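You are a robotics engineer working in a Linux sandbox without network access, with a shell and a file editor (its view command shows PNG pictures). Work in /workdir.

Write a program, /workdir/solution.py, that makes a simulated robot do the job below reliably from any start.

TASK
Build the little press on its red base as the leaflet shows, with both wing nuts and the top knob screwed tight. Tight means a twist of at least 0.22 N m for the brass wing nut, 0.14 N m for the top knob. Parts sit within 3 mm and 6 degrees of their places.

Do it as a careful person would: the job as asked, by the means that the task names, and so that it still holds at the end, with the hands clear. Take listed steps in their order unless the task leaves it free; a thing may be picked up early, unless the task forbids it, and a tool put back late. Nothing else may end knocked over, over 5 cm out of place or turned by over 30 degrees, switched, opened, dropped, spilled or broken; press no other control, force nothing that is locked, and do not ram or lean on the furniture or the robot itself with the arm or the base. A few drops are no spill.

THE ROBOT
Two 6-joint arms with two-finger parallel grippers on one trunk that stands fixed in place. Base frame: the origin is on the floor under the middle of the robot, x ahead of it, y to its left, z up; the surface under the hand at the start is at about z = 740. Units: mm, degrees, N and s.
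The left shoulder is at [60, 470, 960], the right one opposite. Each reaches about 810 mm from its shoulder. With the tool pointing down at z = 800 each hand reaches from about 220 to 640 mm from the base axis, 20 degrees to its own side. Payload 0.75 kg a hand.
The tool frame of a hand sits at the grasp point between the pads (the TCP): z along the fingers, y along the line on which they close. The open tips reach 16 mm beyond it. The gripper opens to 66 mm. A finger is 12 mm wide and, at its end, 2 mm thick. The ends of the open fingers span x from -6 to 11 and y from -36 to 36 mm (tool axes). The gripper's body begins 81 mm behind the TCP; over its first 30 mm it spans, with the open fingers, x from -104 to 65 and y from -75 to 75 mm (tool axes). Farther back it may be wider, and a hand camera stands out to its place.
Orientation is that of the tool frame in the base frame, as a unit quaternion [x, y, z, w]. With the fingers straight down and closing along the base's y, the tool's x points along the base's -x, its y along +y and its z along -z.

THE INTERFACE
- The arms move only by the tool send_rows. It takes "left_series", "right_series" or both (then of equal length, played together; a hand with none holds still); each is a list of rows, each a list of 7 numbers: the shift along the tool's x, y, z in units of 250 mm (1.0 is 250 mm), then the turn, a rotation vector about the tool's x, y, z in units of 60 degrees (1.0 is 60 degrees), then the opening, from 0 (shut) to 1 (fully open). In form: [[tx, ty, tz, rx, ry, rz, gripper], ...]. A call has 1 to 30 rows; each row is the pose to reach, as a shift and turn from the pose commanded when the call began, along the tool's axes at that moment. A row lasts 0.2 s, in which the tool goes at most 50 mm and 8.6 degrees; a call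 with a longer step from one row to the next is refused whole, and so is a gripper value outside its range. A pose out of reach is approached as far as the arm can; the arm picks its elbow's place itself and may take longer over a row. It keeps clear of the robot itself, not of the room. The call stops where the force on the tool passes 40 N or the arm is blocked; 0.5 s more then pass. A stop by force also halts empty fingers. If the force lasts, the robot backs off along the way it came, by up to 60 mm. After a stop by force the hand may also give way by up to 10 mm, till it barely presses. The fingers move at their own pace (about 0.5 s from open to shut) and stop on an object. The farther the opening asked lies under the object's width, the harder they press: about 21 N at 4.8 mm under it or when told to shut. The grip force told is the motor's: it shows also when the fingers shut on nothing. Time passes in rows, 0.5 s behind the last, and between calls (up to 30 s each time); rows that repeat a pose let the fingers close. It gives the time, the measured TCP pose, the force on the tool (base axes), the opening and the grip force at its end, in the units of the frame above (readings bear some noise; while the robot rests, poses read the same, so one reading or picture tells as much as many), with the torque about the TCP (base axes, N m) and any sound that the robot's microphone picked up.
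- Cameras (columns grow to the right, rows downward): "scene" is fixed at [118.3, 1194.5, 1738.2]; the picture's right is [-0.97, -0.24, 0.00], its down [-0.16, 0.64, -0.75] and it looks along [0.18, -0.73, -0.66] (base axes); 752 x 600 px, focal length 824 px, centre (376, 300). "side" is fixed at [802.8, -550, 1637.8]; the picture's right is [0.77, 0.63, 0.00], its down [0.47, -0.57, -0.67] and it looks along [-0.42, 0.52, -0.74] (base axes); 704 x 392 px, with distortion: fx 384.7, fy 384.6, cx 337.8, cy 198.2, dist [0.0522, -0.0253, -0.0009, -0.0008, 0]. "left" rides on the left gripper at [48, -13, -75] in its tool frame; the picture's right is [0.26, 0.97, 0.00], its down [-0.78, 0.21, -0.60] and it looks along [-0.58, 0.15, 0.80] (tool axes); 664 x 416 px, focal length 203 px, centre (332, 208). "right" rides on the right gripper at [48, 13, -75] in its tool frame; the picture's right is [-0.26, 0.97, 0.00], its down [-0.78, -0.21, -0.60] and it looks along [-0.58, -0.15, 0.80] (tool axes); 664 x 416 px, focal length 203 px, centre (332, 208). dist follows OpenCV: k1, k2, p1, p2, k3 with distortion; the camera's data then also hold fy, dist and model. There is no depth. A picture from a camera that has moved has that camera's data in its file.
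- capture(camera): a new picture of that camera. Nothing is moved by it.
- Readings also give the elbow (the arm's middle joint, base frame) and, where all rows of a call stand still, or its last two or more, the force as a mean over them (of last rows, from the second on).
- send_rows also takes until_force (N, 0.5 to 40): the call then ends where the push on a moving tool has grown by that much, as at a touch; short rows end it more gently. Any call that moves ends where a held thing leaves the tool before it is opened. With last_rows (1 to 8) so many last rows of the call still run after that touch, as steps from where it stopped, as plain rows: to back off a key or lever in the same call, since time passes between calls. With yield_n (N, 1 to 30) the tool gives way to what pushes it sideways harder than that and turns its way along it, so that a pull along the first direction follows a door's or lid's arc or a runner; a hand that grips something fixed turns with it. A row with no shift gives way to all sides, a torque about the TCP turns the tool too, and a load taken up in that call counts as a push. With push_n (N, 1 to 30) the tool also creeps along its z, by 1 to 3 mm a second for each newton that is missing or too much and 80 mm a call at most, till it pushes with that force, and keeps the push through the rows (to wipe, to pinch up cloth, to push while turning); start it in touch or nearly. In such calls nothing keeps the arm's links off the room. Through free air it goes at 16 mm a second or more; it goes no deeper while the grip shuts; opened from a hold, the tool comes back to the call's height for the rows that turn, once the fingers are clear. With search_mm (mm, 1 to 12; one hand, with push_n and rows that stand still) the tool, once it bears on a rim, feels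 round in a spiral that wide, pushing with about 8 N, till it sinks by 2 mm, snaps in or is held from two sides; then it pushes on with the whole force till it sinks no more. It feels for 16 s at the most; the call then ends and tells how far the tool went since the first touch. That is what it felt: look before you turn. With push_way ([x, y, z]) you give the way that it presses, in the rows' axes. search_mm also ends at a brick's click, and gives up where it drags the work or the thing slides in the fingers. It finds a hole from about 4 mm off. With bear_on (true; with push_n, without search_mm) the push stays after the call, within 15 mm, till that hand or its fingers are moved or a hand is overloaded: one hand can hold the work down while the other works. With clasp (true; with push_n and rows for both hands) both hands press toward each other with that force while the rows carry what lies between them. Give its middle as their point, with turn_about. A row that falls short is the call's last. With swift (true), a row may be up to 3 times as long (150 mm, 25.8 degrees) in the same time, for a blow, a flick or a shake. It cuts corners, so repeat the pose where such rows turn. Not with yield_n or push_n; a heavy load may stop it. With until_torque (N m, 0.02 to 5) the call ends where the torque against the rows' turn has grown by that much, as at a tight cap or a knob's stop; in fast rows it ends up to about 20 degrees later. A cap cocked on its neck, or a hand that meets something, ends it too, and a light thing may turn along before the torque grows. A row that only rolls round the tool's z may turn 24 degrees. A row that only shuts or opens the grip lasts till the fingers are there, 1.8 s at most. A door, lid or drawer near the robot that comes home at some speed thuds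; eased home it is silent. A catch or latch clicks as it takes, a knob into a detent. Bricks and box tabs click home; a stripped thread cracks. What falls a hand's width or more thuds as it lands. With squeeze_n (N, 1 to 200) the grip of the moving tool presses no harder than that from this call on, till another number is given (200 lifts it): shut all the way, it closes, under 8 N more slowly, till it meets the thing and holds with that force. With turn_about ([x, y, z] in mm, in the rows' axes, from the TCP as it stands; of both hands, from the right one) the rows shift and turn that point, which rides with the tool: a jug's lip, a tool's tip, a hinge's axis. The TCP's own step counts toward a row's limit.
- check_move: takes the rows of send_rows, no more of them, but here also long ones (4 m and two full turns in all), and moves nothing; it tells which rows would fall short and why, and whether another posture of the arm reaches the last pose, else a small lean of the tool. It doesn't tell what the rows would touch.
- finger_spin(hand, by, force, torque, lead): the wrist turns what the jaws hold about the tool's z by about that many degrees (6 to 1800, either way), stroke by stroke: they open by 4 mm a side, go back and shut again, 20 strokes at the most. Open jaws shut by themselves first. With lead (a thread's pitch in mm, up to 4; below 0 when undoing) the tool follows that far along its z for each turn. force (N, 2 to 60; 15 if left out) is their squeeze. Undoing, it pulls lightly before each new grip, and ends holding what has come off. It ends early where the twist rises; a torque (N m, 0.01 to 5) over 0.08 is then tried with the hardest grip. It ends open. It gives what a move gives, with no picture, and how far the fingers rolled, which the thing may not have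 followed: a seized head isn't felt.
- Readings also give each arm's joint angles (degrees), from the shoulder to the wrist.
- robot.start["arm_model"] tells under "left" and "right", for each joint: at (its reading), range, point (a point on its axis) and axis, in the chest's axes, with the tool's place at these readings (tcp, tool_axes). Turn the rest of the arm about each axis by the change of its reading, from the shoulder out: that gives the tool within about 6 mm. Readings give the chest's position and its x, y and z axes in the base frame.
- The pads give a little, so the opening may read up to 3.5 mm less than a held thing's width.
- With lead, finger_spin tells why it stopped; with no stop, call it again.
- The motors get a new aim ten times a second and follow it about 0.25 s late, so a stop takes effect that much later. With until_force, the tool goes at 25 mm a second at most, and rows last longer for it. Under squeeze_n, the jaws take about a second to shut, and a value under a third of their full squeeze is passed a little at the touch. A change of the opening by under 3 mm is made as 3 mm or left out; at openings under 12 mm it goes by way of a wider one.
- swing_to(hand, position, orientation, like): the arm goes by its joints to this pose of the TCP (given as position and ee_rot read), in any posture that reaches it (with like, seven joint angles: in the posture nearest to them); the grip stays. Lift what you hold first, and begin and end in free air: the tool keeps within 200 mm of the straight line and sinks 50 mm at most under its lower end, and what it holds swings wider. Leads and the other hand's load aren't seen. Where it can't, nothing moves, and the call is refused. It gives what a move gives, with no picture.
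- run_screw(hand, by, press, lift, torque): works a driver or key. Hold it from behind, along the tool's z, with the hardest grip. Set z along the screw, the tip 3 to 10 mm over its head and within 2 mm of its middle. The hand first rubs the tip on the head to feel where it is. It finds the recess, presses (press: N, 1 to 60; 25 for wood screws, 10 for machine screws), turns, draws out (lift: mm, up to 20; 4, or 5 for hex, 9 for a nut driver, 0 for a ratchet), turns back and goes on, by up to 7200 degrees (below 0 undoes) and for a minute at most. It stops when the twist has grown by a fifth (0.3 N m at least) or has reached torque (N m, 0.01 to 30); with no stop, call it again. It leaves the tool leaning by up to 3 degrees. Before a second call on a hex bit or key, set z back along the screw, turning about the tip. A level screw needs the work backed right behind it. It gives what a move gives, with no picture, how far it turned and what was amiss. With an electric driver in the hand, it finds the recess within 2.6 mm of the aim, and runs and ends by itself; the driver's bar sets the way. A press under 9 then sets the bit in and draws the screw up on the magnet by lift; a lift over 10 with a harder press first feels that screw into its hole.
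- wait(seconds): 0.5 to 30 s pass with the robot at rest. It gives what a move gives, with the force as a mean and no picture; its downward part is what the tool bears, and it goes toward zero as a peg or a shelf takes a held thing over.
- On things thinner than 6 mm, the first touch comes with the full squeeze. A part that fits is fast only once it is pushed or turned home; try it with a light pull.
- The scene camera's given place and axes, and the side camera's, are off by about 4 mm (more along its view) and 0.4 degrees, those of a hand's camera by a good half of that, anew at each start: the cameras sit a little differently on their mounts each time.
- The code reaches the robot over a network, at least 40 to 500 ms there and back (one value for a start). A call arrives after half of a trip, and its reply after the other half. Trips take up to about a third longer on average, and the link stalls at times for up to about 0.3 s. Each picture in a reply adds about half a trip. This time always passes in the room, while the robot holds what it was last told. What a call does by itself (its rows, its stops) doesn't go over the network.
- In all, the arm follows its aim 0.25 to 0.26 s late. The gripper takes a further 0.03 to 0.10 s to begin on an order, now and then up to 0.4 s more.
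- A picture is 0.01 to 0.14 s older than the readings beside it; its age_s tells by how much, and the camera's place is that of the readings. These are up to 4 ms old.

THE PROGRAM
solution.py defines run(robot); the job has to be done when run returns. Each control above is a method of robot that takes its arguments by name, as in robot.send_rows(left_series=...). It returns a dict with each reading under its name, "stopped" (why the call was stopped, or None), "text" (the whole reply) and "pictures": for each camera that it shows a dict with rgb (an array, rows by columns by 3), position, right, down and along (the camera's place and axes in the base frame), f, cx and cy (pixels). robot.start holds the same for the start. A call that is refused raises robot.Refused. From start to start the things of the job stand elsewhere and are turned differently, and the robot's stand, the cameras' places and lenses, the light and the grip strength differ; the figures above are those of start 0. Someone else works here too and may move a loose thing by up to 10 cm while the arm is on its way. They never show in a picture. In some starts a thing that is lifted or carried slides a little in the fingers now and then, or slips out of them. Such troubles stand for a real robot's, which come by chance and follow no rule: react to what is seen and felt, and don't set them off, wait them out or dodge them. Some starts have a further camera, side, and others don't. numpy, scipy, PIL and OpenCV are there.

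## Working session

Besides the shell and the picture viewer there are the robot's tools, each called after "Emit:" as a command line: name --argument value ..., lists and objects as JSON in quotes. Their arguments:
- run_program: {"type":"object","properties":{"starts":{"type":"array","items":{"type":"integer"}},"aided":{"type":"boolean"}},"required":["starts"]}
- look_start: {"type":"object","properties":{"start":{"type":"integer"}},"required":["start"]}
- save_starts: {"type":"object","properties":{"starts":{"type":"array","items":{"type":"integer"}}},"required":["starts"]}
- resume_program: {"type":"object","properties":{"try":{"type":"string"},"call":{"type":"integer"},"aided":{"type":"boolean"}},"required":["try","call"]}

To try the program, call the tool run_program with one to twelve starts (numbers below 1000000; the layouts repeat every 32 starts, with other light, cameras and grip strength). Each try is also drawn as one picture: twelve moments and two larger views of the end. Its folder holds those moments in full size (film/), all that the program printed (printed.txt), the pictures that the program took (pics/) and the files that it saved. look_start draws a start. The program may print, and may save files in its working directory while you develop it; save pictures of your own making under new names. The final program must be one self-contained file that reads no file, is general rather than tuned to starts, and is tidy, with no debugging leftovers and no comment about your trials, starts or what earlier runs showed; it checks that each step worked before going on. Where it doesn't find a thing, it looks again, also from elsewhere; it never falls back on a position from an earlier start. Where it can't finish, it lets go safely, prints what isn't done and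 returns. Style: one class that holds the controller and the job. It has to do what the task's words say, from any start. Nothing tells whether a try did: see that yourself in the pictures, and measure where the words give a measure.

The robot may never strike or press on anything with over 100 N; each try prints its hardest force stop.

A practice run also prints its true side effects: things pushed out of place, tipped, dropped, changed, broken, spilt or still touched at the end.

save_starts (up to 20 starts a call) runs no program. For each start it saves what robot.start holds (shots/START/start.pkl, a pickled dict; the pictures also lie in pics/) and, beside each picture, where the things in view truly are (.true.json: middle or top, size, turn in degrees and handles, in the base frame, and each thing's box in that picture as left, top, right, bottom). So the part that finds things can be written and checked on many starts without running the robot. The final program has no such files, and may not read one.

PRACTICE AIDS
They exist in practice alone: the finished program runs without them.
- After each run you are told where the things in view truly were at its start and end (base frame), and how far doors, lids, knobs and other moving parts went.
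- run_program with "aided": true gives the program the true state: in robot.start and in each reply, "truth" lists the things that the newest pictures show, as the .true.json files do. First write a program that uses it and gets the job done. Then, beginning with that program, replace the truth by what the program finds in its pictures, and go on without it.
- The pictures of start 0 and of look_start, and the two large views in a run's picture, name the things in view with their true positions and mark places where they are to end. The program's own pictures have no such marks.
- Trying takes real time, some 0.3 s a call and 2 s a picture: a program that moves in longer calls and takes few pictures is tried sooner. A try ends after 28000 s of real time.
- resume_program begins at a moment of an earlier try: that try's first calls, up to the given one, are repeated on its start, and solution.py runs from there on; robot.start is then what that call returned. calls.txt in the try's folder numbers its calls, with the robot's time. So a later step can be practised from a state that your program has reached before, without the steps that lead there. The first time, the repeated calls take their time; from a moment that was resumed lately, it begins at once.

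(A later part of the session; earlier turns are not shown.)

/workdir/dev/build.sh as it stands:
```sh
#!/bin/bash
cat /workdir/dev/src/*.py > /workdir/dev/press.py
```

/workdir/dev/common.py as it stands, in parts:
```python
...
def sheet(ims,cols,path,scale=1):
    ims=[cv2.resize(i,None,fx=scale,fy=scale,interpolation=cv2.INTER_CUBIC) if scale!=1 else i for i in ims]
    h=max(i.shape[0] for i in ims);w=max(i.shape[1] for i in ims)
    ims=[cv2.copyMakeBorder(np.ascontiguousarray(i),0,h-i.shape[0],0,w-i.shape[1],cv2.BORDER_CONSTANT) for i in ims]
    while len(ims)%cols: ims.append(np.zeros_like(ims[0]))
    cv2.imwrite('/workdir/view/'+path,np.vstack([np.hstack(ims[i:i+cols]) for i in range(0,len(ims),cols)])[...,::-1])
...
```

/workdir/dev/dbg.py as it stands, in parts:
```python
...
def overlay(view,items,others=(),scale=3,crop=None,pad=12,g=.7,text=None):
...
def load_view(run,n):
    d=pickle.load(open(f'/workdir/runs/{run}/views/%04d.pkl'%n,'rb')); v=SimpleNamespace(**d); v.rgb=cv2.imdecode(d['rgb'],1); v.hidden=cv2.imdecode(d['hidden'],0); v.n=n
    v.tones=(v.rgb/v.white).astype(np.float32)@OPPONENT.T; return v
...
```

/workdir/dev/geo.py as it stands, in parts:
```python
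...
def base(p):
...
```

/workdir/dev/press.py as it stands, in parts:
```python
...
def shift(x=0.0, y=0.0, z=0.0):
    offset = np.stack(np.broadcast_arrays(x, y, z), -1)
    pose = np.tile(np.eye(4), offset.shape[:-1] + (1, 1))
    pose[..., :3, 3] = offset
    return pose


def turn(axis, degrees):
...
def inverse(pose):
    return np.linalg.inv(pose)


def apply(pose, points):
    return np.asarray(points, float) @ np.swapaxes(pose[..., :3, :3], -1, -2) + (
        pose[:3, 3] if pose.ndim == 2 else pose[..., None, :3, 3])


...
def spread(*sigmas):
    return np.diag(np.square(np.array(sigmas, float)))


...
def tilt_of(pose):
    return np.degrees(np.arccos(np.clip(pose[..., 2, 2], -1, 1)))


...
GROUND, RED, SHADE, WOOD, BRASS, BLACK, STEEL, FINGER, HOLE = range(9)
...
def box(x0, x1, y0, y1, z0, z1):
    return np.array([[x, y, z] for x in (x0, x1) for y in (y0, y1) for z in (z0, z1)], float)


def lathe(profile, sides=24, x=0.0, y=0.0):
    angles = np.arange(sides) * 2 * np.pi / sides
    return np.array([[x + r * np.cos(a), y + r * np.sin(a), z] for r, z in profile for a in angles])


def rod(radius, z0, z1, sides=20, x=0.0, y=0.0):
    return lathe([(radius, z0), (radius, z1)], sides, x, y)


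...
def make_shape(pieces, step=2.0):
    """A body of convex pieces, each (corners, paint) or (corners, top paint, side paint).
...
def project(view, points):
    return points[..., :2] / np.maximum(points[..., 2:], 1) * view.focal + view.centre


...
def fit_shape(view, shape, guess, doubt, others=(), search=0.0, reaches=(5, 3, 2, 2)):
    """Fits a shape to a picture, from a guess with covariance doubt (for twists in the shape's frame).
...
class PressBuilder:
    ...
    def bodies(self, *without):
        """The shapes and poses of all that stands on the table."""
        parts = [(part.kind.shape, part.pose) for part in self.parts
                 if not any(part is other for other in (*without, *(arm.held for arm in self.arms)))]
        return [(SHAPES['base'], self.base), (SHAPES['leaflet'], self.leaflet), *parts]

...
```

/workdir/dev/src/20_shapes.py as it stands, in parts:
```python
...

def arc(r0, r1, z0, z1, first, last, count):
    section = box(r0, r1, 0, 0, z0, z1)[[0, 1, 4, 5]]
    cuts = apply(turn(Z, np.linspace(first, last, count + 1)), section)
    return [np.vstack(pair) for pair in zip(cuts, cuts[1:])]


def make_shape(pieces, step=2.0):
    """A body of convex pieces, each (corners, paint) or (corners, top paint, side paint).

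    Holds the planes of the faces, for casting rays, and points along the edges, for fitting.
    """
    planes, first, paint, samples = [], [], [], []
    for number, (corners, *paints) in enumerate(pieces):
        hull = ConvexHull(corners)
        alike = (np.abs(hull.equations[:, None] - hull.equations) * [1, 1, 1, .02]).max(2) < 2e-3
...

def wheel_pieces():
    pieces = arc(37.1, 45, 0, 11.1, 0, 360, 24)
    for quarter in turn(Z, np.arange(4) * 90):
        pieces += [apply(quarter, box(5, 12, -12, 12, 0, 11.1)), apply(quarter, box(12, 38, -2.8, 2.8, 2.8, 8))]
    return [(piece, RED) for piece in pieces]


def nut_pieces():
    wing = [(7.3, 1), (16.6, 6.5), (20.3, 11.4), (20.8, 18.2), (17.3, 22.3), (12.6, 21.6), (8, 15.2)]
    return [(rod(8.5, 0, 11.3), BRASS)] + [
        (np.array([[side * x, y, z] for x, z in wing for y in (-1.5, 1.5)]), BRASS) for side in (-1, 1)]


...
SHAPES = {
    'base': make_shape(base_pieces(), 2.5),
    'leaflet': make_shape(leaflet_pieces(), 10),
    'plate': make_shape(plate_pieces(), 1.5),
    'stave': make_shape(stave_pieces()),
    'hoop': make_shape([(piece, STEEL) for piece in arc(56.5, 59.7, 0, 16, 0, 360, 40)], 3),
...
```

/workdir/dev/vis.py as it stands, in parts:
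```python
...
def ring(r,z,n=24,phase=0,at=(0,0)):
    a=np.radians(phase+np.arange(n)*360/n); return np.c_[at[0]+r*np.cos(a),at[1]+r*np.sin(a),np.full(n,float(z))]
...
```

View /workdir/view/a.png

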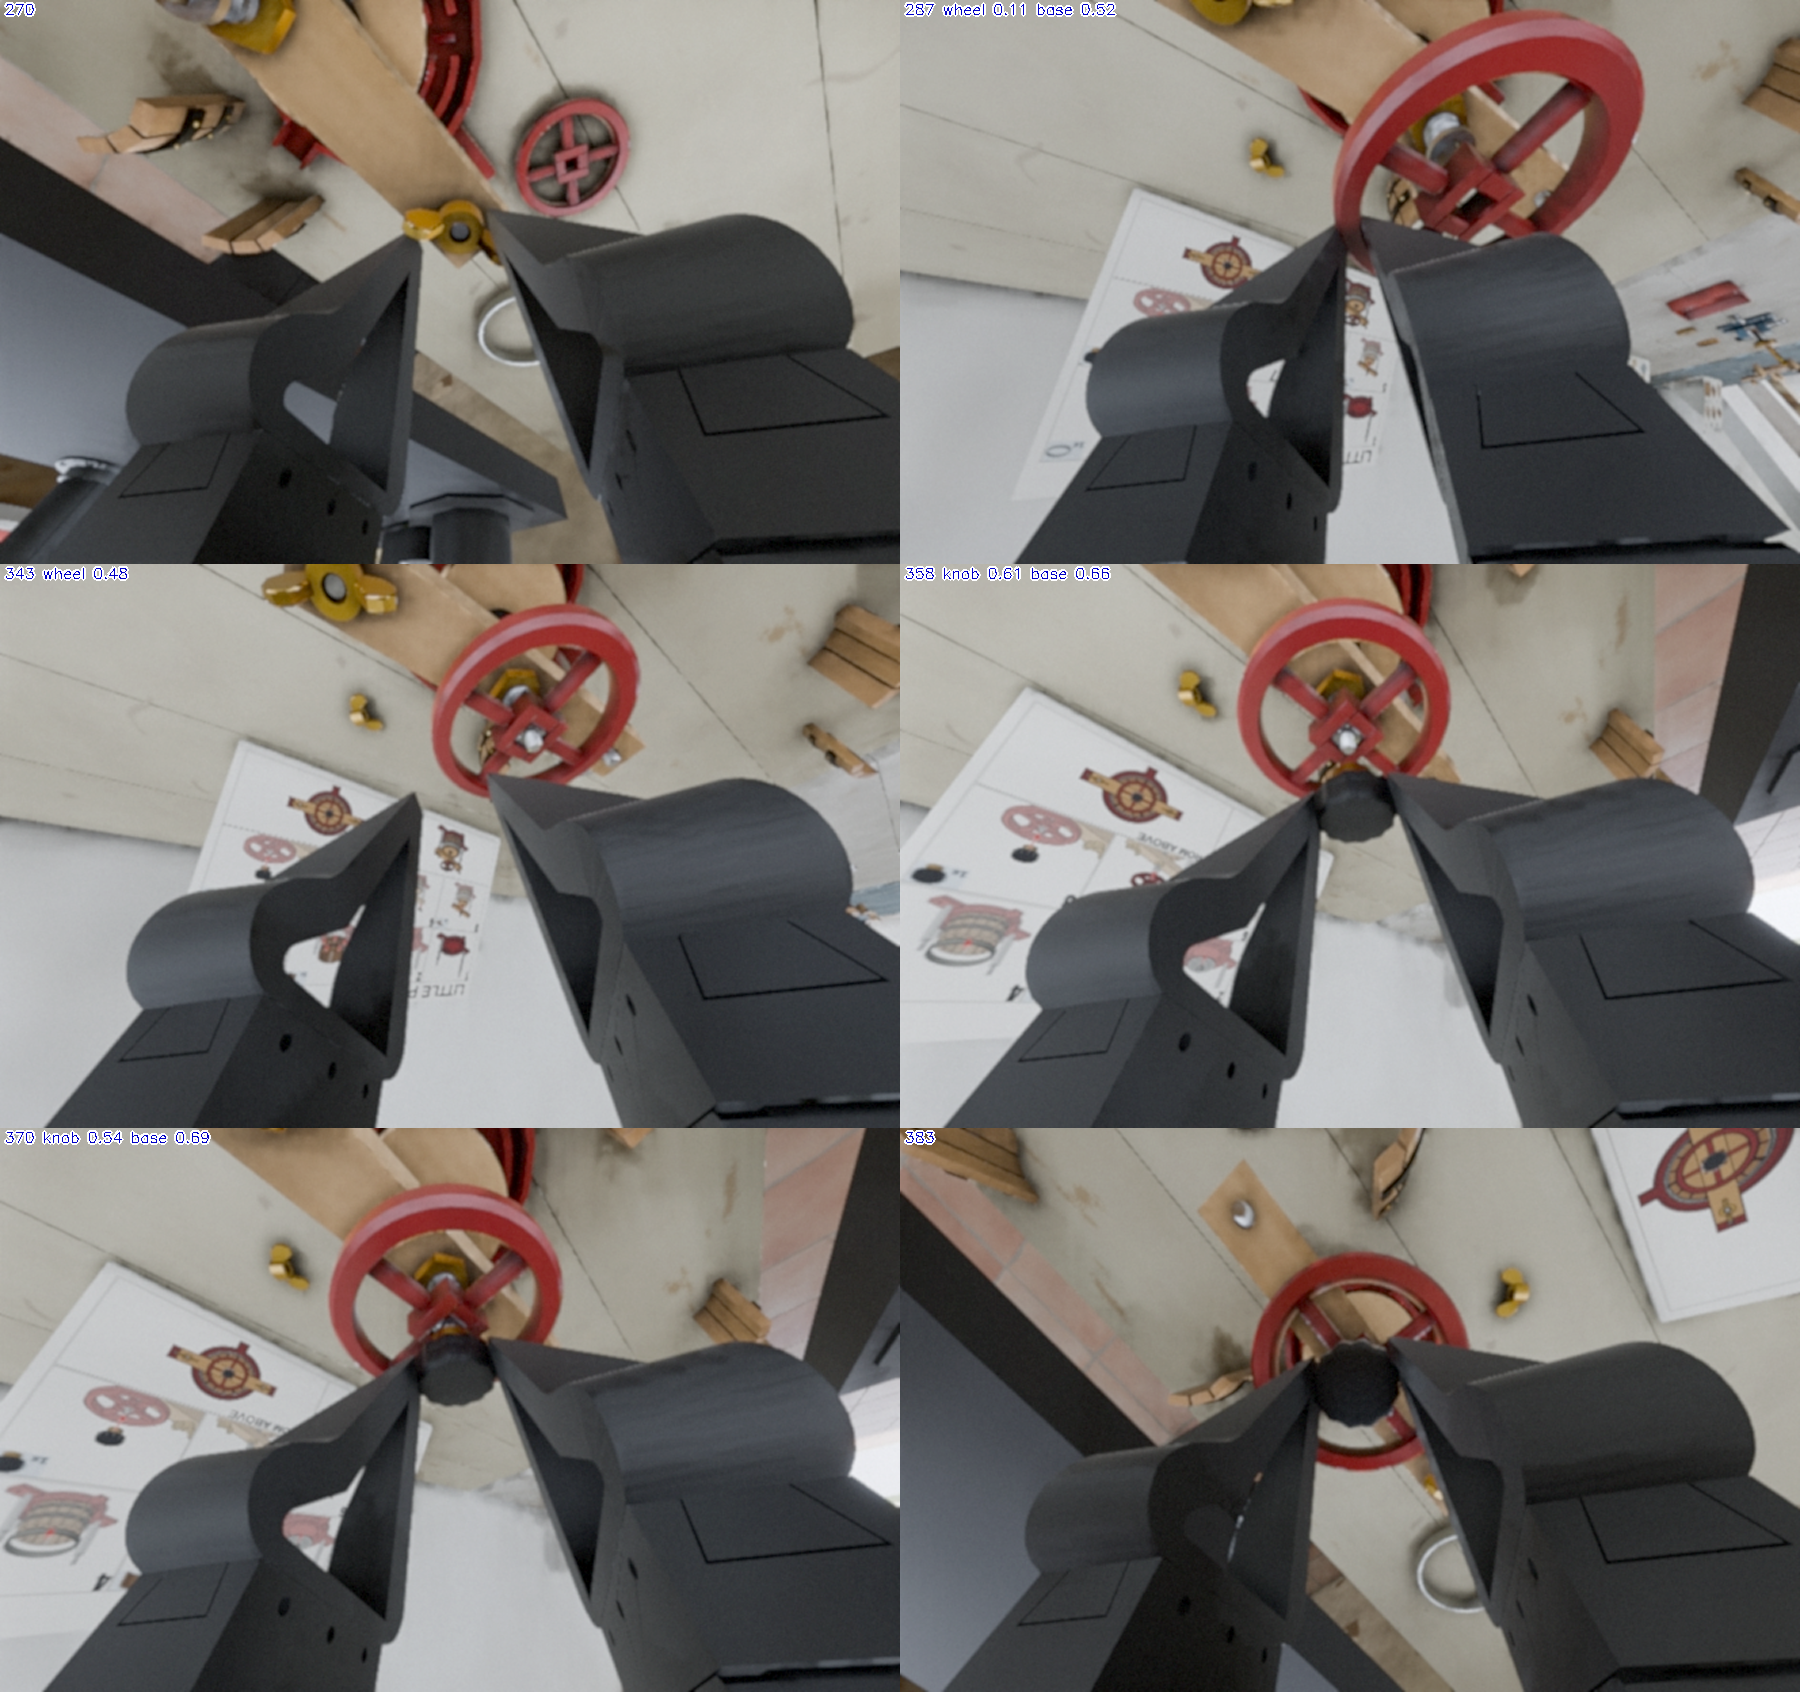

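```bash
cd /workdir/dev; ls -l --time-style=full-iso ../runs/018_start0/ck_* ../runs/018_start0/solution.py ../runs/018_start0/film.png | cut -c30-; python show.py 018_start0 277 283 323 343 cols=2 size=850 out=a;  python show.py 018_start0 277 283 323 343 raw cols=2 size=850 out=b
```

```text
826 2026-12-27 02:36:02.817432668 +0000 ../runs/018_start0/ck_knobover.pkl
821 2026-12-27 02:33:37.382423692 +0000 ../runs/018_start0/ck_nutdone.pkl
827 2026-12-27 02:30:58.432190534 +0000 ../runs/018_start0/ck_nutover.pkl
141 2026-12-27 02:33:04.658599973 +0000 ../runs/018_start0/ck_snug.pkl
817 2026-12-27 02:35:39.501090977 +0000 ../runs/018_start0/ck_wheel.pkl
187 1970-01-01 00:00:00.000000000 +0000 ../runs/018_start0/film.png
356 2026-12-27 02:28:27.204845800 +0000 ../runs/018_start0/solution.py
```

View /workdir/view/a.png

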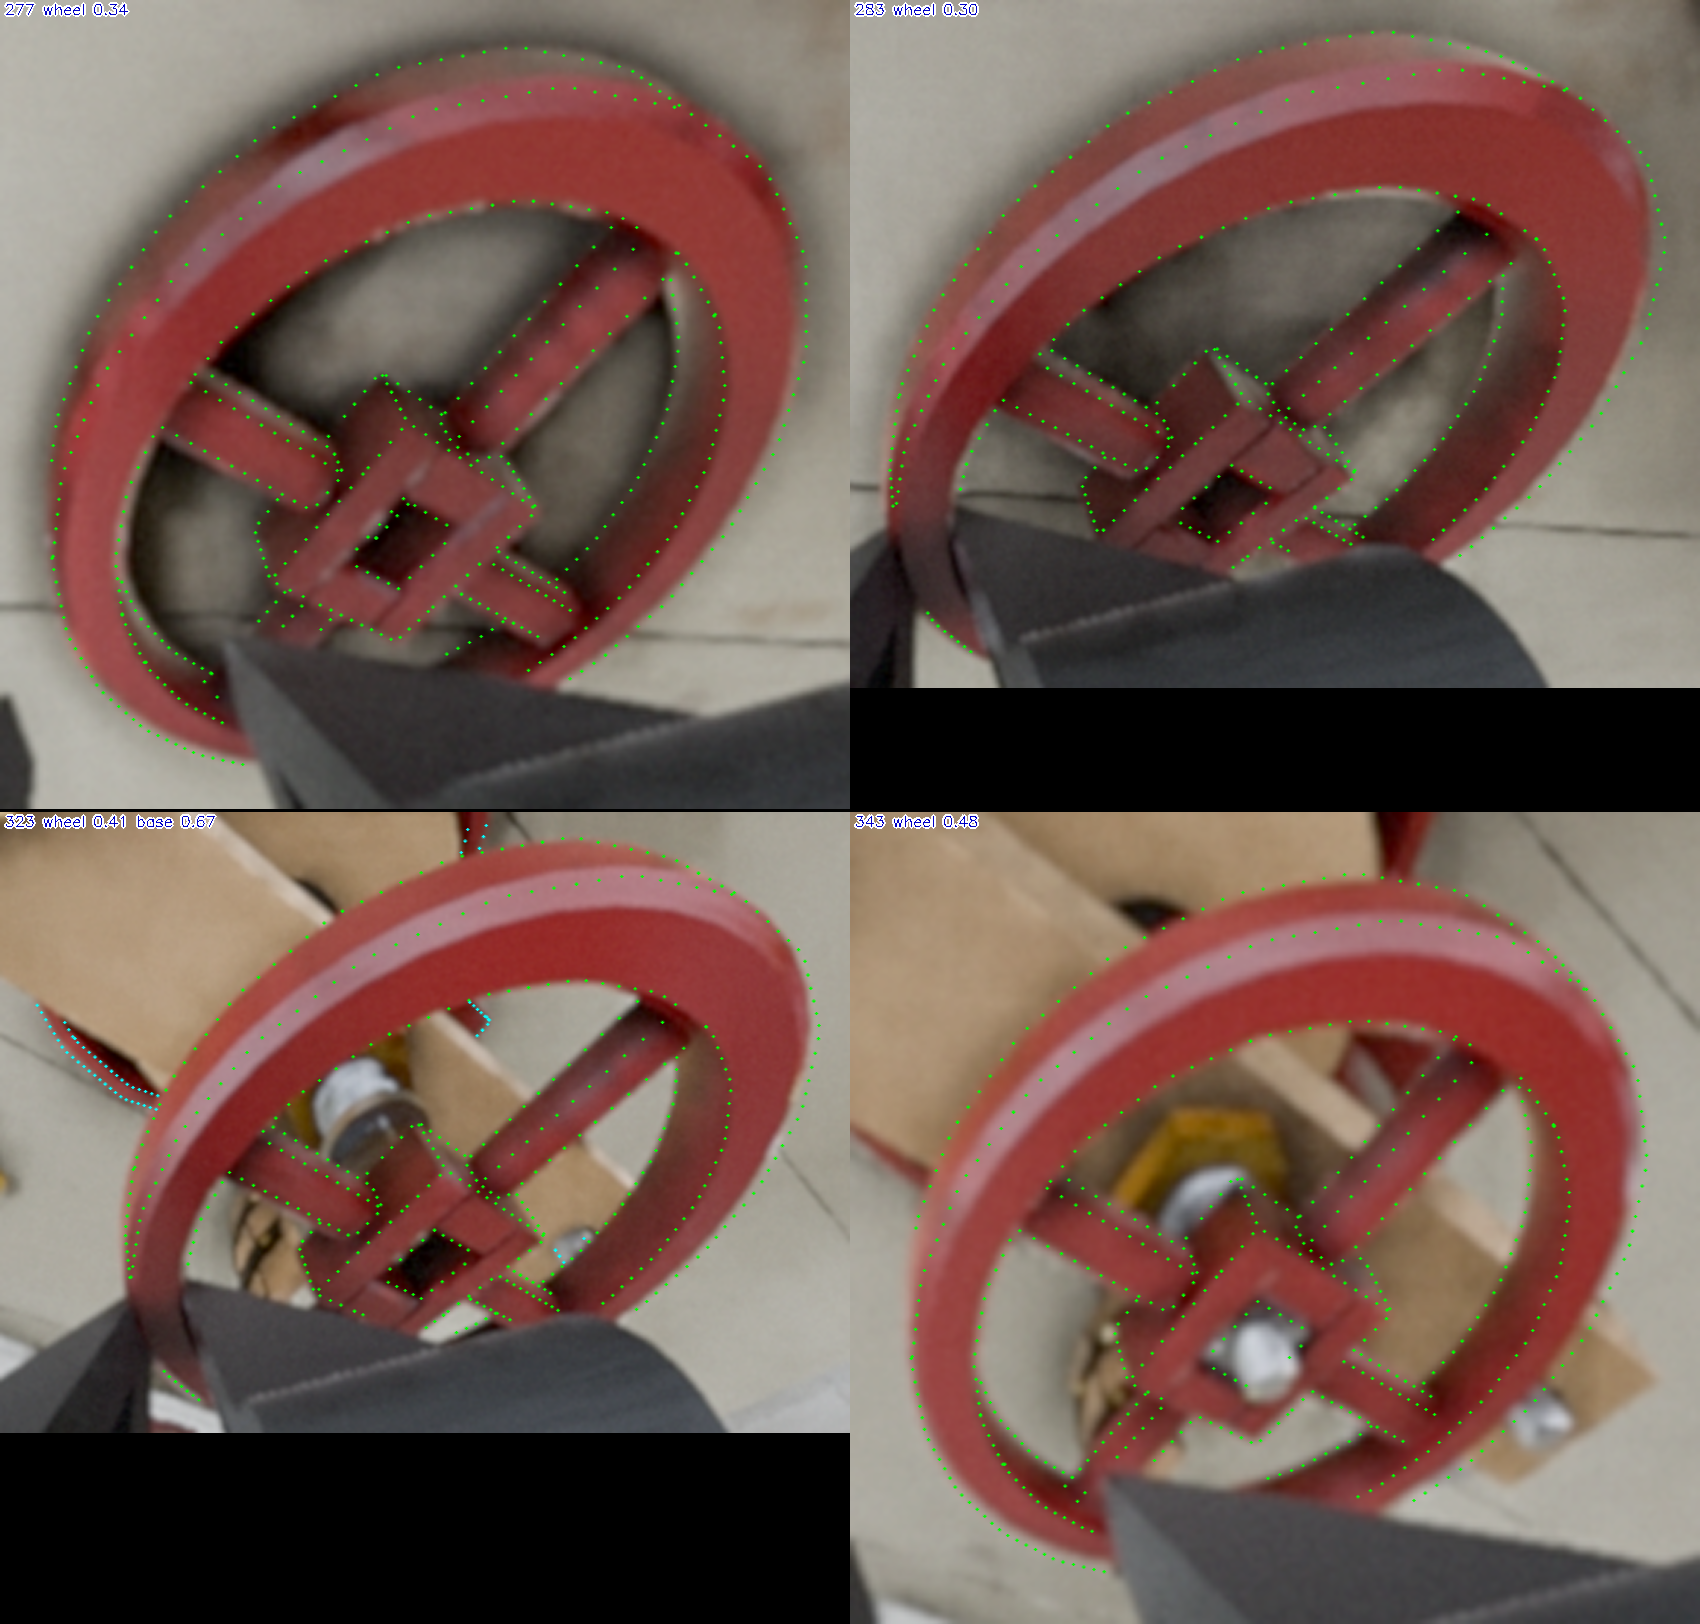

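```bash
cd /workdir/dev; cat > shapefit.py <<'E'
from dbg import *
def tune(make,P,cases,steps=(.8,.4,.2),fixed=(),doubt=None,step=2.):
    """cases: [view,pose,others]"""
    doubt=spread(3,3,3,1,1,3) if doubt is None else doubt
    def score(P,update=False):
        sh=make_shape(make(**P),step); s=[]
        for c in cases:
            f=fit_shape(c[0],sh,c[1],doubt,c[2],reaches=(5,3,2,2) if update else (3,2))
            if update: c[1]=f.pose
            s.append(f.quality)
        if update: print(np.round(s,2),{k:round(v,2) for k,v in P.items()},flush=True)
        return np.mean(s)
    for st in steps:
        score(P,True); best=score(P)
        for k in P:
            if k in fixed: continue
            for sg in (1,-1):
                moved=False
                while True:
                    Q=dict(P); Q[k]+=sg*st
                    try: s=score(Q)
                    except Exception: break
                    if s>best+.001: P,best,moved=Q,s,True
                    else: break
                if moved: break
    score(P,True); return P
def cases_of(run,ns,name):
    out=[]
    for n in ns:
        v=load_view(run,n); out.append([v,[f for f in v.fits if f[0]==name][-1][2],[]])
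    return out
E
cat > t25.py <<'E'
from shapefit import *
def wheel(ri,ro,ch,cz,z0,z1,hub,hole,sp,h0,h1):
    sec=np.array([[r,0,z] for r,z in [(ri,z0),(ri,z1),(ro-ch,z1),(ro,z1-cz),(ro,z0+cz),(ro-ch,z0)]])
    cuts=apply(turn(Z,np.linspace(0,360,25)),sec); pieces=[np.vstack(p) for p in zip(cuts,cuts[1:])]
    for q in turn(Z,np.arange(4)*90):
        pieces+=[apply(q,box(hole,hub,-hub,hub,h0,h1)),apply(q@shift(z=6)@turn(Y,90),rod(sp,hub,ri+1,12))]
    return [(p,RED) for p in pieces]
cs=cases_of('018_start0',[275,277,283,287,323,343],'wheel')
P=tune(wheel,dict(ri=37,ro=45,ch=2,cz=2,z0=1,z1=11,hub=11.5,hole=5,sp=3.5,h0=0,h1=12),cs,fixed=('ro','h0'),step=3)
sh=make_shape(wheel(**P)); sheet([overlay(c[0],[(sh,c[1])],(),600) for c in cs],3,'a.png')
for c in cs: print(c[1][:3,3],tilt_of(c[1]))
E
time python t25.py
```

```text
[0.5  0.39 0.35 0.15 0.4  0.55] {'ri': 37, 'ro': 45, 'ch': 2, 'cz': 2, 'z0': 1, 'z1': 11, 'hub': 11.5, 'hole': 5, 'sp': 3.5, 'h0': 0, 'h1': 12}
[0.49 0.39 0.41 0.14 0.51 0.58] {'ri': 37, 'ro': 45, 'ch': 2, 'cz': 1.2, 'z0': 0.2, 'z1': 11, 'hub': 11.5, 'hole': 5.8, 'sp': 3.5, 'h0': 0, 'h1': 11.2}
[0.52 0.41 0.45 0.15 0.55 0.59] {'ri': 37, 'ro': 45, 'ch': 2, 'cz': 2.0, 'z0': -0.2, 'z1': 11, 'hub': 11.9, 'hole': 5.8, 'sp': 3.5, 'h0': 0, 'h1': 11.2}
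[0.53 0.41 0.48 0.14 0.58 0.6 ] {'ri': 37, 'ro': 45, 'ch': 2.2, 'cz': 2.0, 'z0': -0.4, 'z1': 11.2, 'hub': 11.7, 'hole': 5.8, 'sp': 3.5, 'h0': 0, 'h1': 11.2}
[ 476.95 -101.4   741.13] 0.5371135065644624
[ 476.78 -101.34  741.53] 0.4214644560576542
[ 476.02 -102.44  757.36] 0.46293486229465247
[410.43  55.49 932.48] 0.23418098901627438
[410.31  54.43 927.68] 0.7055518124464709
[409.03  55.55 910.1 ] 0.2593342597030859
real	0m27.654s
user	0m27.183s
sys	0m0.275s
```

View /workdir/view/a.png

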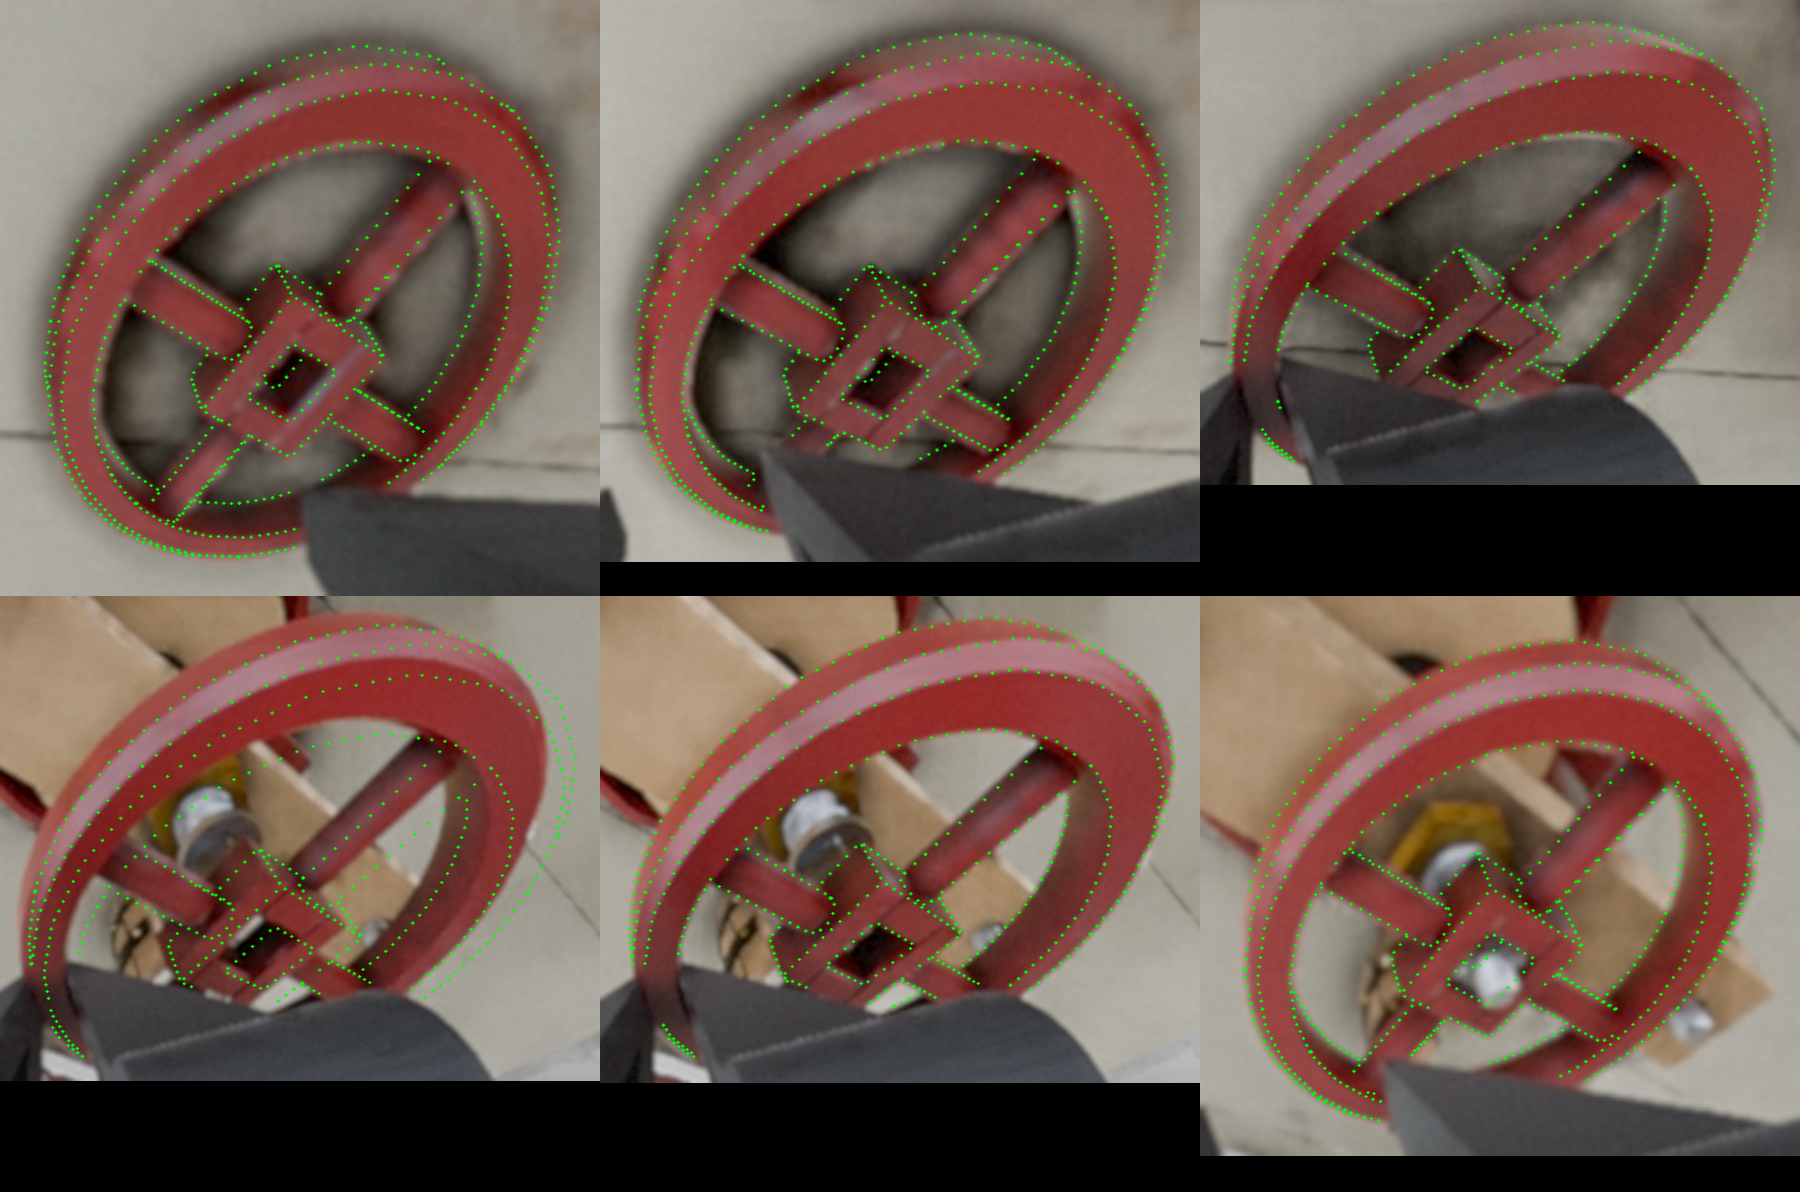

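```bash
cd /workdir/dev; python - <<'E'
import re
p='src/20_shapes.py'; s=open(p).read()
old=s[s.index('def wheel_pieces'):s.index('def nut_pieces')]
new='''def wheel_pieces():
    pieces = ring([(37, 0), (37, 11.8), (42.9, 11.8), (45, 9.8), (45, 2), (42.9, 0)], 0, 360, 24)
    for quarter in turn(Z, np.arange(4) * 90):
        pieces += [apply(quarter, box(5.5, 11.7, -11.7, 11.7, 0, 11.8)),
                   apply(quarter @ shift(z=6) @ turn(Y, 90), rod(3.5, 11.7, 38, 12))]
    return [(piece, RED) for piece in pieces]


'''
s=s.replace(old,new)
old=s[s.index('def arc('):s.index('def make_shape')]
new='''def ring(profile, first, last, count):
    cuts = apply(turn(Z, np.linspace(first, last, count + 1)), [(r, 0, z) for r, z in profile])
    return [np.vstack(pair) for pair in pairwise(cuts)]


def arc(r0, r1, z0, z1, first, last, count):
    return ring([(r0, z0), (r0, z1), (r1, z0), (r1, z1)], first, last, count)


'''
s=s.replace(old,new); open(p,'w').write(s)
E
./build.sh; python show.py 018_start0 148 144 raw full size=900 cols=2 >/dev/null 2>&1; cat > t26.py <<'E'
from shapefit import *
# spindle top seen at close range
ims=[]
for run,n in [('017_start0',148),('018_start0',189),('018_start0',177),('018_start0',184),('017_start0',146),('018_start0',275)]:
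    v=load_view(run,n); base=v.bodies[0][1]; beam=base@shift(z=74)@turn(Z,90)
    u=project(v,apply(inverse(v.pose)@beam,box(-14,14,-14,14,70,118))); crop=np.r_[np.maximum(u.min(0)-5,0),np.minimum(u.max(0)+5,v.size)].astype(int); print(crop)
    if (crop[2:]>crop[:2]+10).all(): ims.append(overlay(v,[(SHAPES['beam'],beam)],(),600,crop))
for n in (345,347,354):
    v=load_view('018_start0',n); ims.append(overlay(v,[(SHAPES['knob'],v.fits[-1][2])],(),600))
sheet(ims,3,'a.png')
E
python t26.py
```

```text
[  0   0 209 115]
[  0   0 244  64]Traceback (most recent call last):
  File "/workdir/dev/t26.py", line 5, in <module>
    v=load_view(run,n); base=v.bodies[0][1]; beam=base@shift(z=74)@turn(Z,90)
  File "/workdir/dev/dbg.py", line 30, in load_view
    d=pickle.load(open(f'/workdir/runs/{run}/views/%04d.pkl'%n,'rb')); v=SimpleNamespace(**d); v.rgb=cv2.imdecode(d['rgb'],1); v.hidden=cv2.imdecode(d['hidden'],0); v.n=n
                  ~~~~^^^^^^^^^^^^^^^^^^^^^^^^^^^^^^^^^^^^^^^^^^^^^^
FileNotFoundError: [Errno 2] No such file or directory: '/workdir/runs/018_start0/views/0177.pkl'
```

View /workdir/view/a.png

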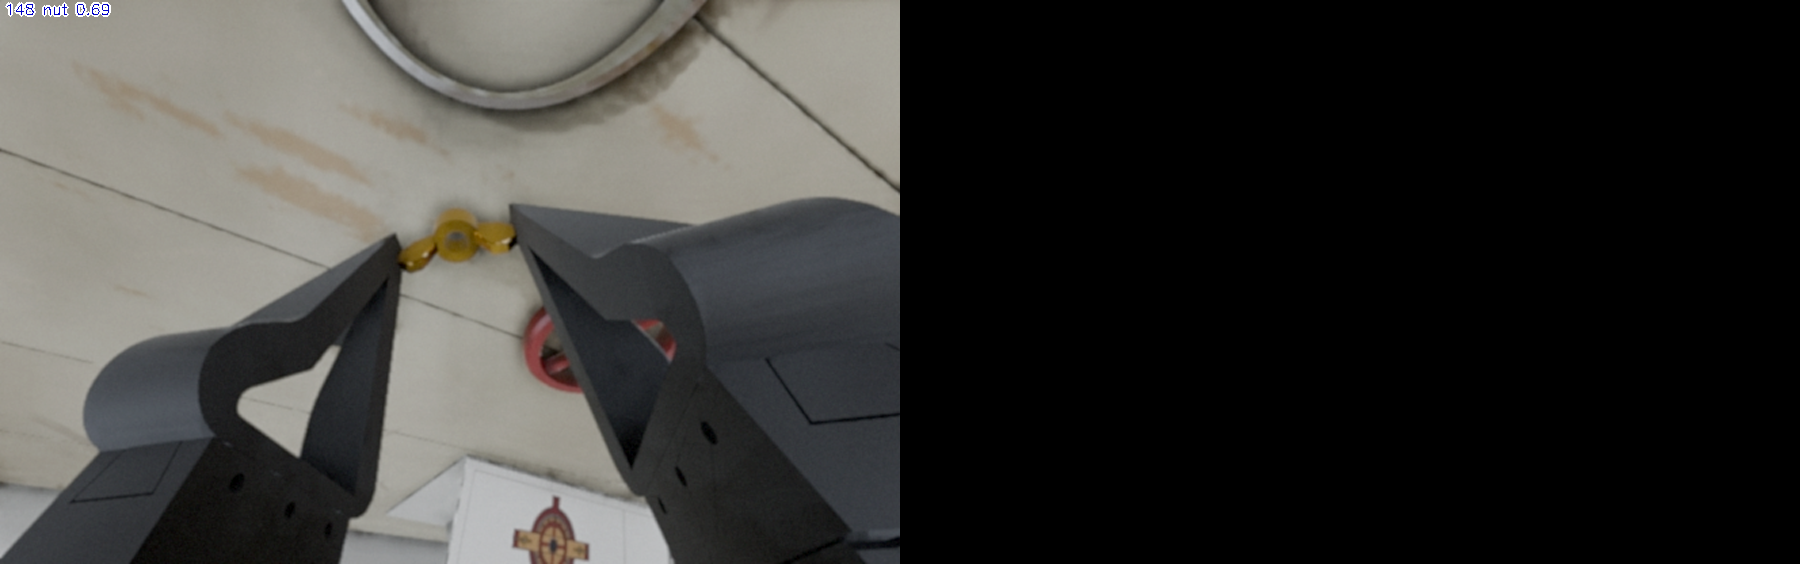

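```bash
cd /workdir/dev; cat > t26.py <<'E'
from shapefit import *
ims=[]
for run,n in [('017_start0',148),('018_start0',189),('018_start0',178),('018_start0',185),('018_start0',174),('018_start0',170),('018_start0',150),('018_start0',275),('018_start0',356)]:
    v=load_view(run,n); base=v.bodies[0][1]; beam=base@shift(z=74)@turn(Z,90)
    u=project(v,apply(inverse(v.pose)@beam,box(-14,14,-14,14,70,118))); crop=np.r_[np.maximum(u.min(0)-5,0),np.minimum(u.max(0)+5,v.size)].astype(int); print(crop)
    if (crop[2:]>crop[:2]+10).all() and len(ims)<6: ims.append(overlay(v,[(SHAPES['beam'],beam)],(),600,crop))
for n in (345,347,354):
    v=load_view('018_start0',n); ims.append(overlay(v,[(SHAPES['knob'],v.fits[-1][2])],(),500))
sheet(ims,3,'a.png')
E
python t26.py
```

```text
[  0   0 209 115]
[  0   0 244  64]
[166 192 271 295]
[ 30 132 218 244]
[  0   0 268  53]
[454   0 664 155]
[397 172 497 267]
[1303  214  664  416]
[280  57 359 168]
```

View /workdir/view/a.png

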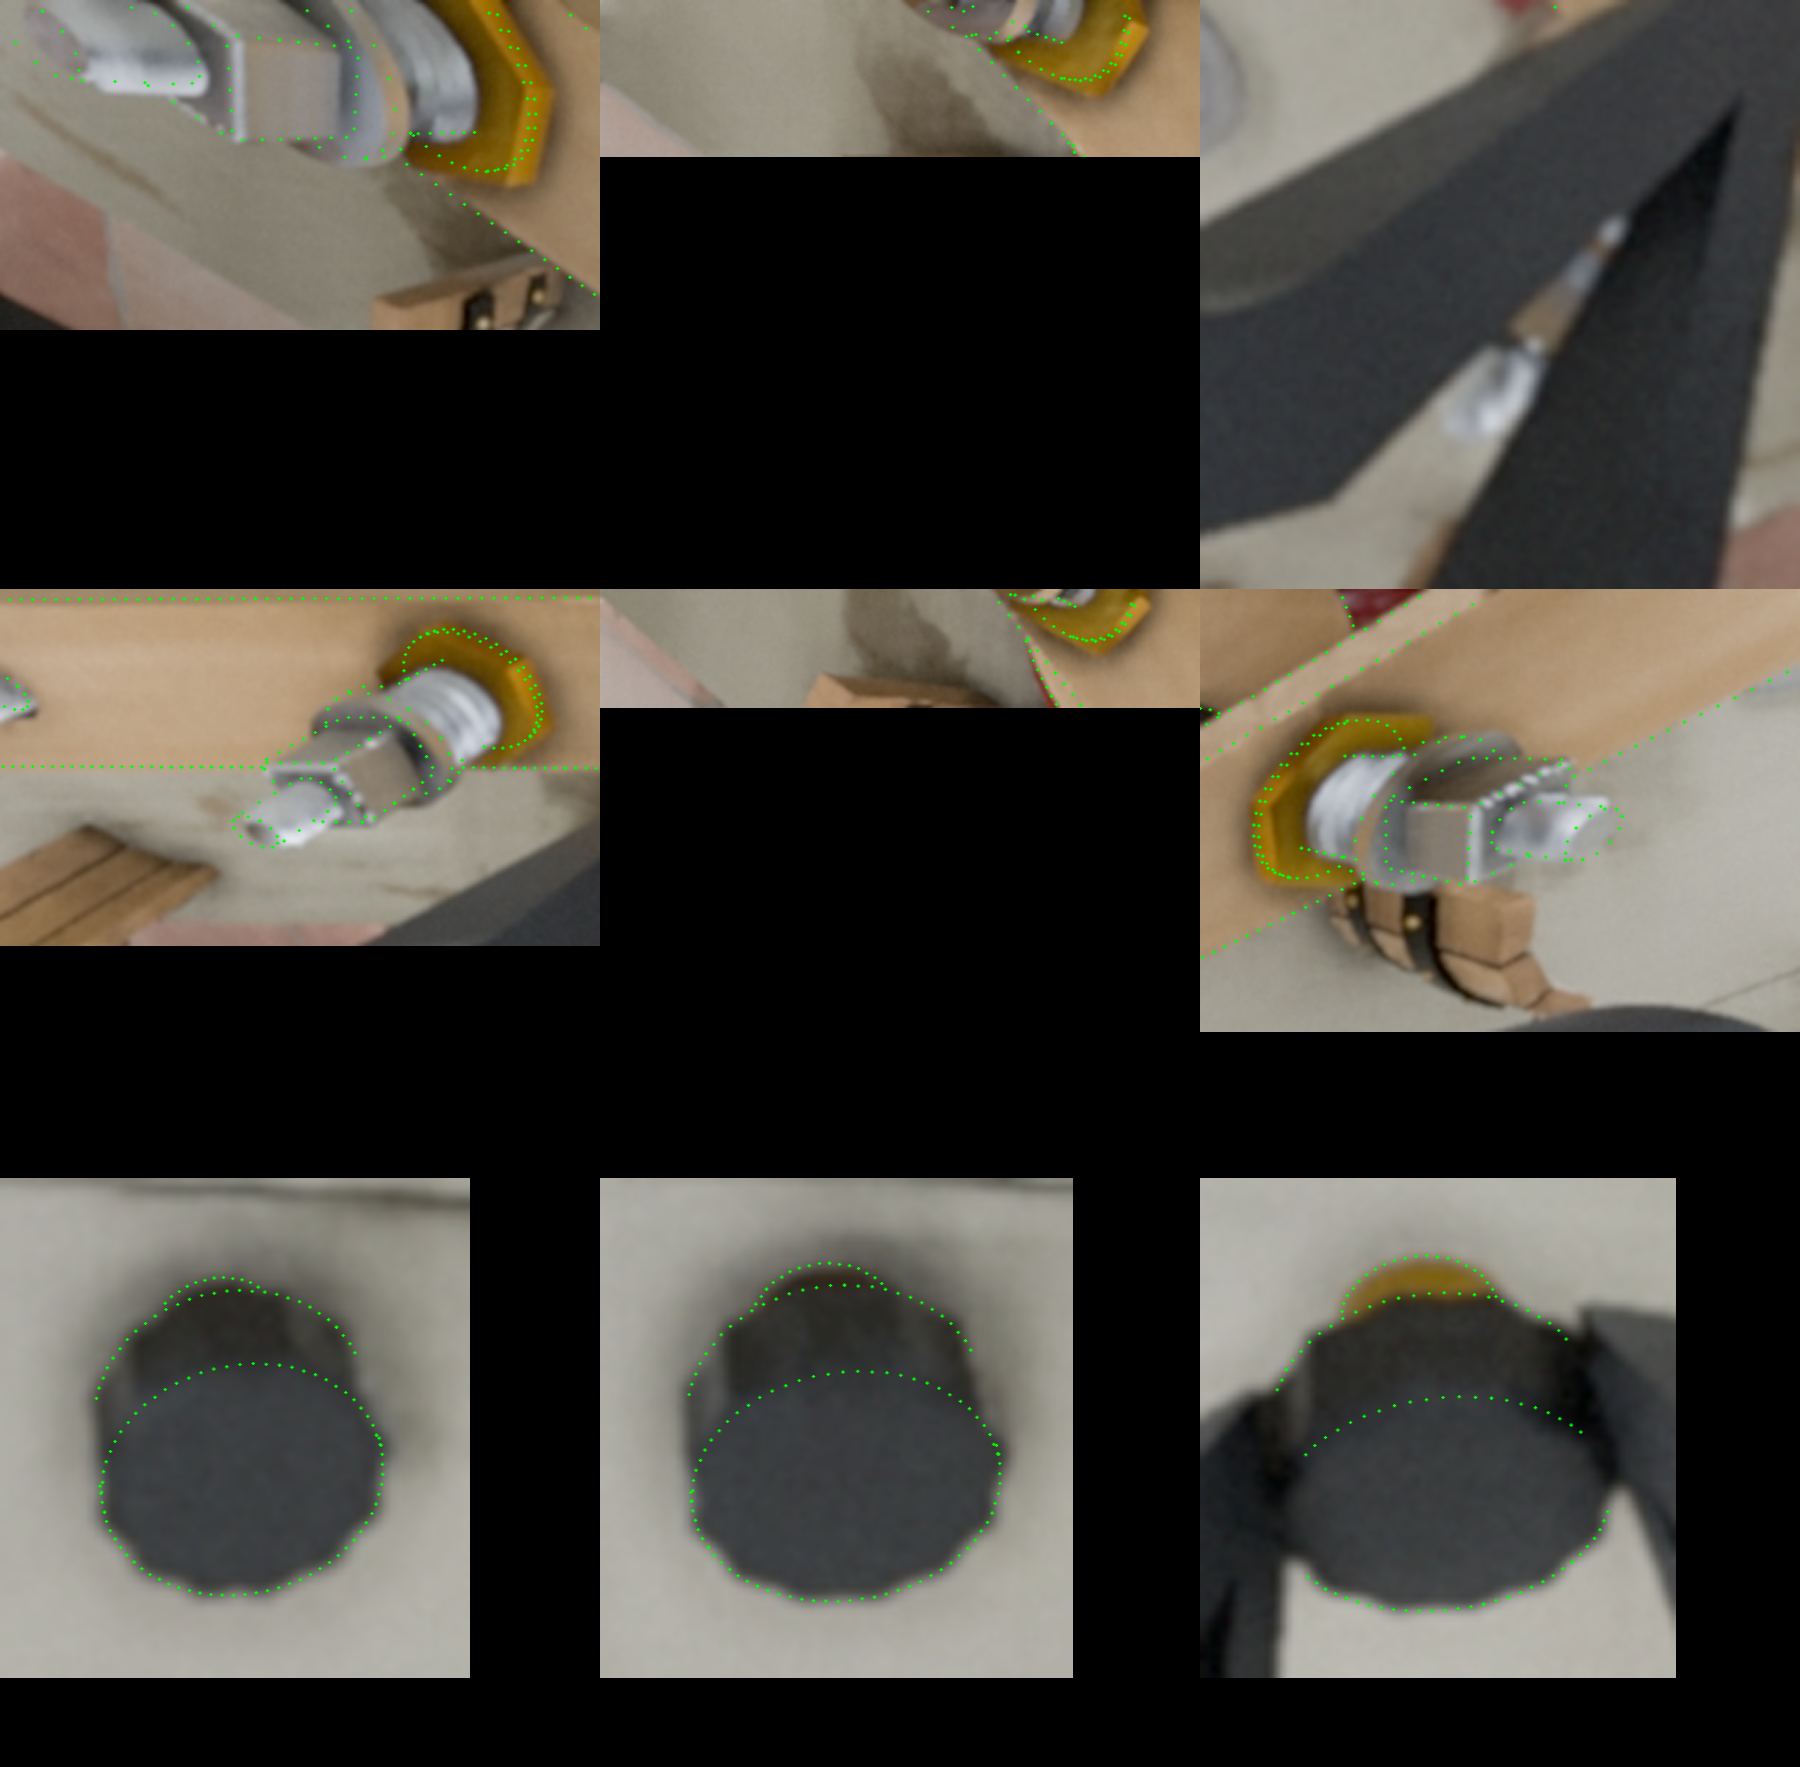

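```bash
cd /workdir/dev; cat > t27.py <<'E'
from shapefit import *
def beam(hr,hz,hy,cr,c0,c1,sq,s1,sr,st,top,w):
    holes = [(rod(4, top-1, top+.05, 16, x=x), BLACK) for x in (-POST_Y, POST_Y)]
    return holes + [(rod(43.3, 0, 11.5, 32), WOOD), (box(-105, 105, -w, w, 50.3, top), WOOD),
                    (rod(14.8, 11.5, 17.6), BLACK), (rod(6.5, 17.6, c0, 16), STEEL),
                    (apply(turn(Z,hy),rod(hr, top, hz,6)), BRASS), (rod(cr, c0, c1), STEEL),
                    (box(-sq, sq, -sq, sq, c1, s1), STEEL), (lathe([(sr,s1),(sr,st),(sr-1.2,115)],12), STEEL)]
cs=[]
for run,n in [('017_start0',148),('018_start0',185),('018_start0',192),('018_start0',170),('018_start0',150),('018_start0',178),('017_start0',139)]:
    v=load_view(run,n); cs.append([v,v.bodies[0][1]@shift(z=74)@turn(Z,90),[]])
for hy in (0,30):
    P=tune(beam,dict(hr=13,hz=75,hy=hy,cr=8.5,c0=92.5,c1=96,sq=4.9,s1=106,sr=2.8,st=113,top=71.5,w=16),cs,fixed=('hy',),doubt=spread(.7,.7,.3,.1,.1,.3),step=1.5,steps=(.8,.3))
    sh=make_shape(beam(**P),1)
    ims=[]
    for c in cs:
        v=c[0]; u=project(v,apply(inverse(v.pose)@c[1],box(-14,14,-14,14,70,118))); crop=np.r_[np.maximum(u.min(0)-5,0),np.minimum(u.max(0)+5,v.size)].astype(int)
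        if (crop[2:]>crop[:2]+60).all(): ims.append(overlay(v,[(sh,c[1])],(),500,crop))
    sheet(ims,3,'ab'[hy>0]+'.png')
E
python t27.py
```

```text
[0.23 0.33 0.36 0.3  0.2  0.25 0.23] {'hr': 13, 'hz': 75, 'hy': 0, 'cr': 8.5, 'c0': 92.5, 'c1': 96, 'sq': 4.9, 's1': 106, 'sr': 2.8, 'st': 113, 'top': 71.5, 'w': 16}
[0.27 0.33 0.36 0.33 0.2  0.25 0.24] {'hr': 12.2, 'hz': 75, 'hy': 0, 'cr': 9.3, 'c0': 92.5, 'c1': 96, 'sq': 4.9, 's1': 106, 'sr': 2.8, 'st': 113, 'top': 71.5, 'w': 16}
[0.29 0.34 0.36 0.34 0.19 0.25 0.25] {'hr': 12.2, 'hz': 75, 'hy': 0, 'cr': 9.3, 'c0': 92.5, 'c1': 96.3, 'sq': 4.9, 's1': 106.3, 'sr': 3.1, 'st': 113, 'top': 71.5, 'w': 16}
[0.26 0.35 0.38 0.33 0.19 0.25 0.28] {'hr': 13, 'hz': 75, 'hy': 30, 'cr': 8.5, 'c0': 92.5, 'c1': 96, 'sq': 4.9, 's1': 106, 'sr': 2.8, 'st': 113, 'top': 71.5, 'w': 16}
[0.3  0.35 0.38 0.36 0.19 0.25 0.28] {'hr': 13, 'hz': 75, 'hy': 30, 'cr': 9.3, 'c0': 92.5, 'c1': 96, 'sq': 4.9, 's1': 106, 'sr': 2.8, 'st': 113, 'top': 71.5, 'w': 16}
[0.31 0.36 0.39 0.37 0.2  0.25 0.28] {'hr': 13, 'hz': 75, 'hy': 30, 'cr': 9.3, 'c0': 92.5, 'c1': 96, 'sq': 4.9, 's1': 106, 'sr': 3.1, 'st': 113, 'top': 71.5, 'w': 16}
```

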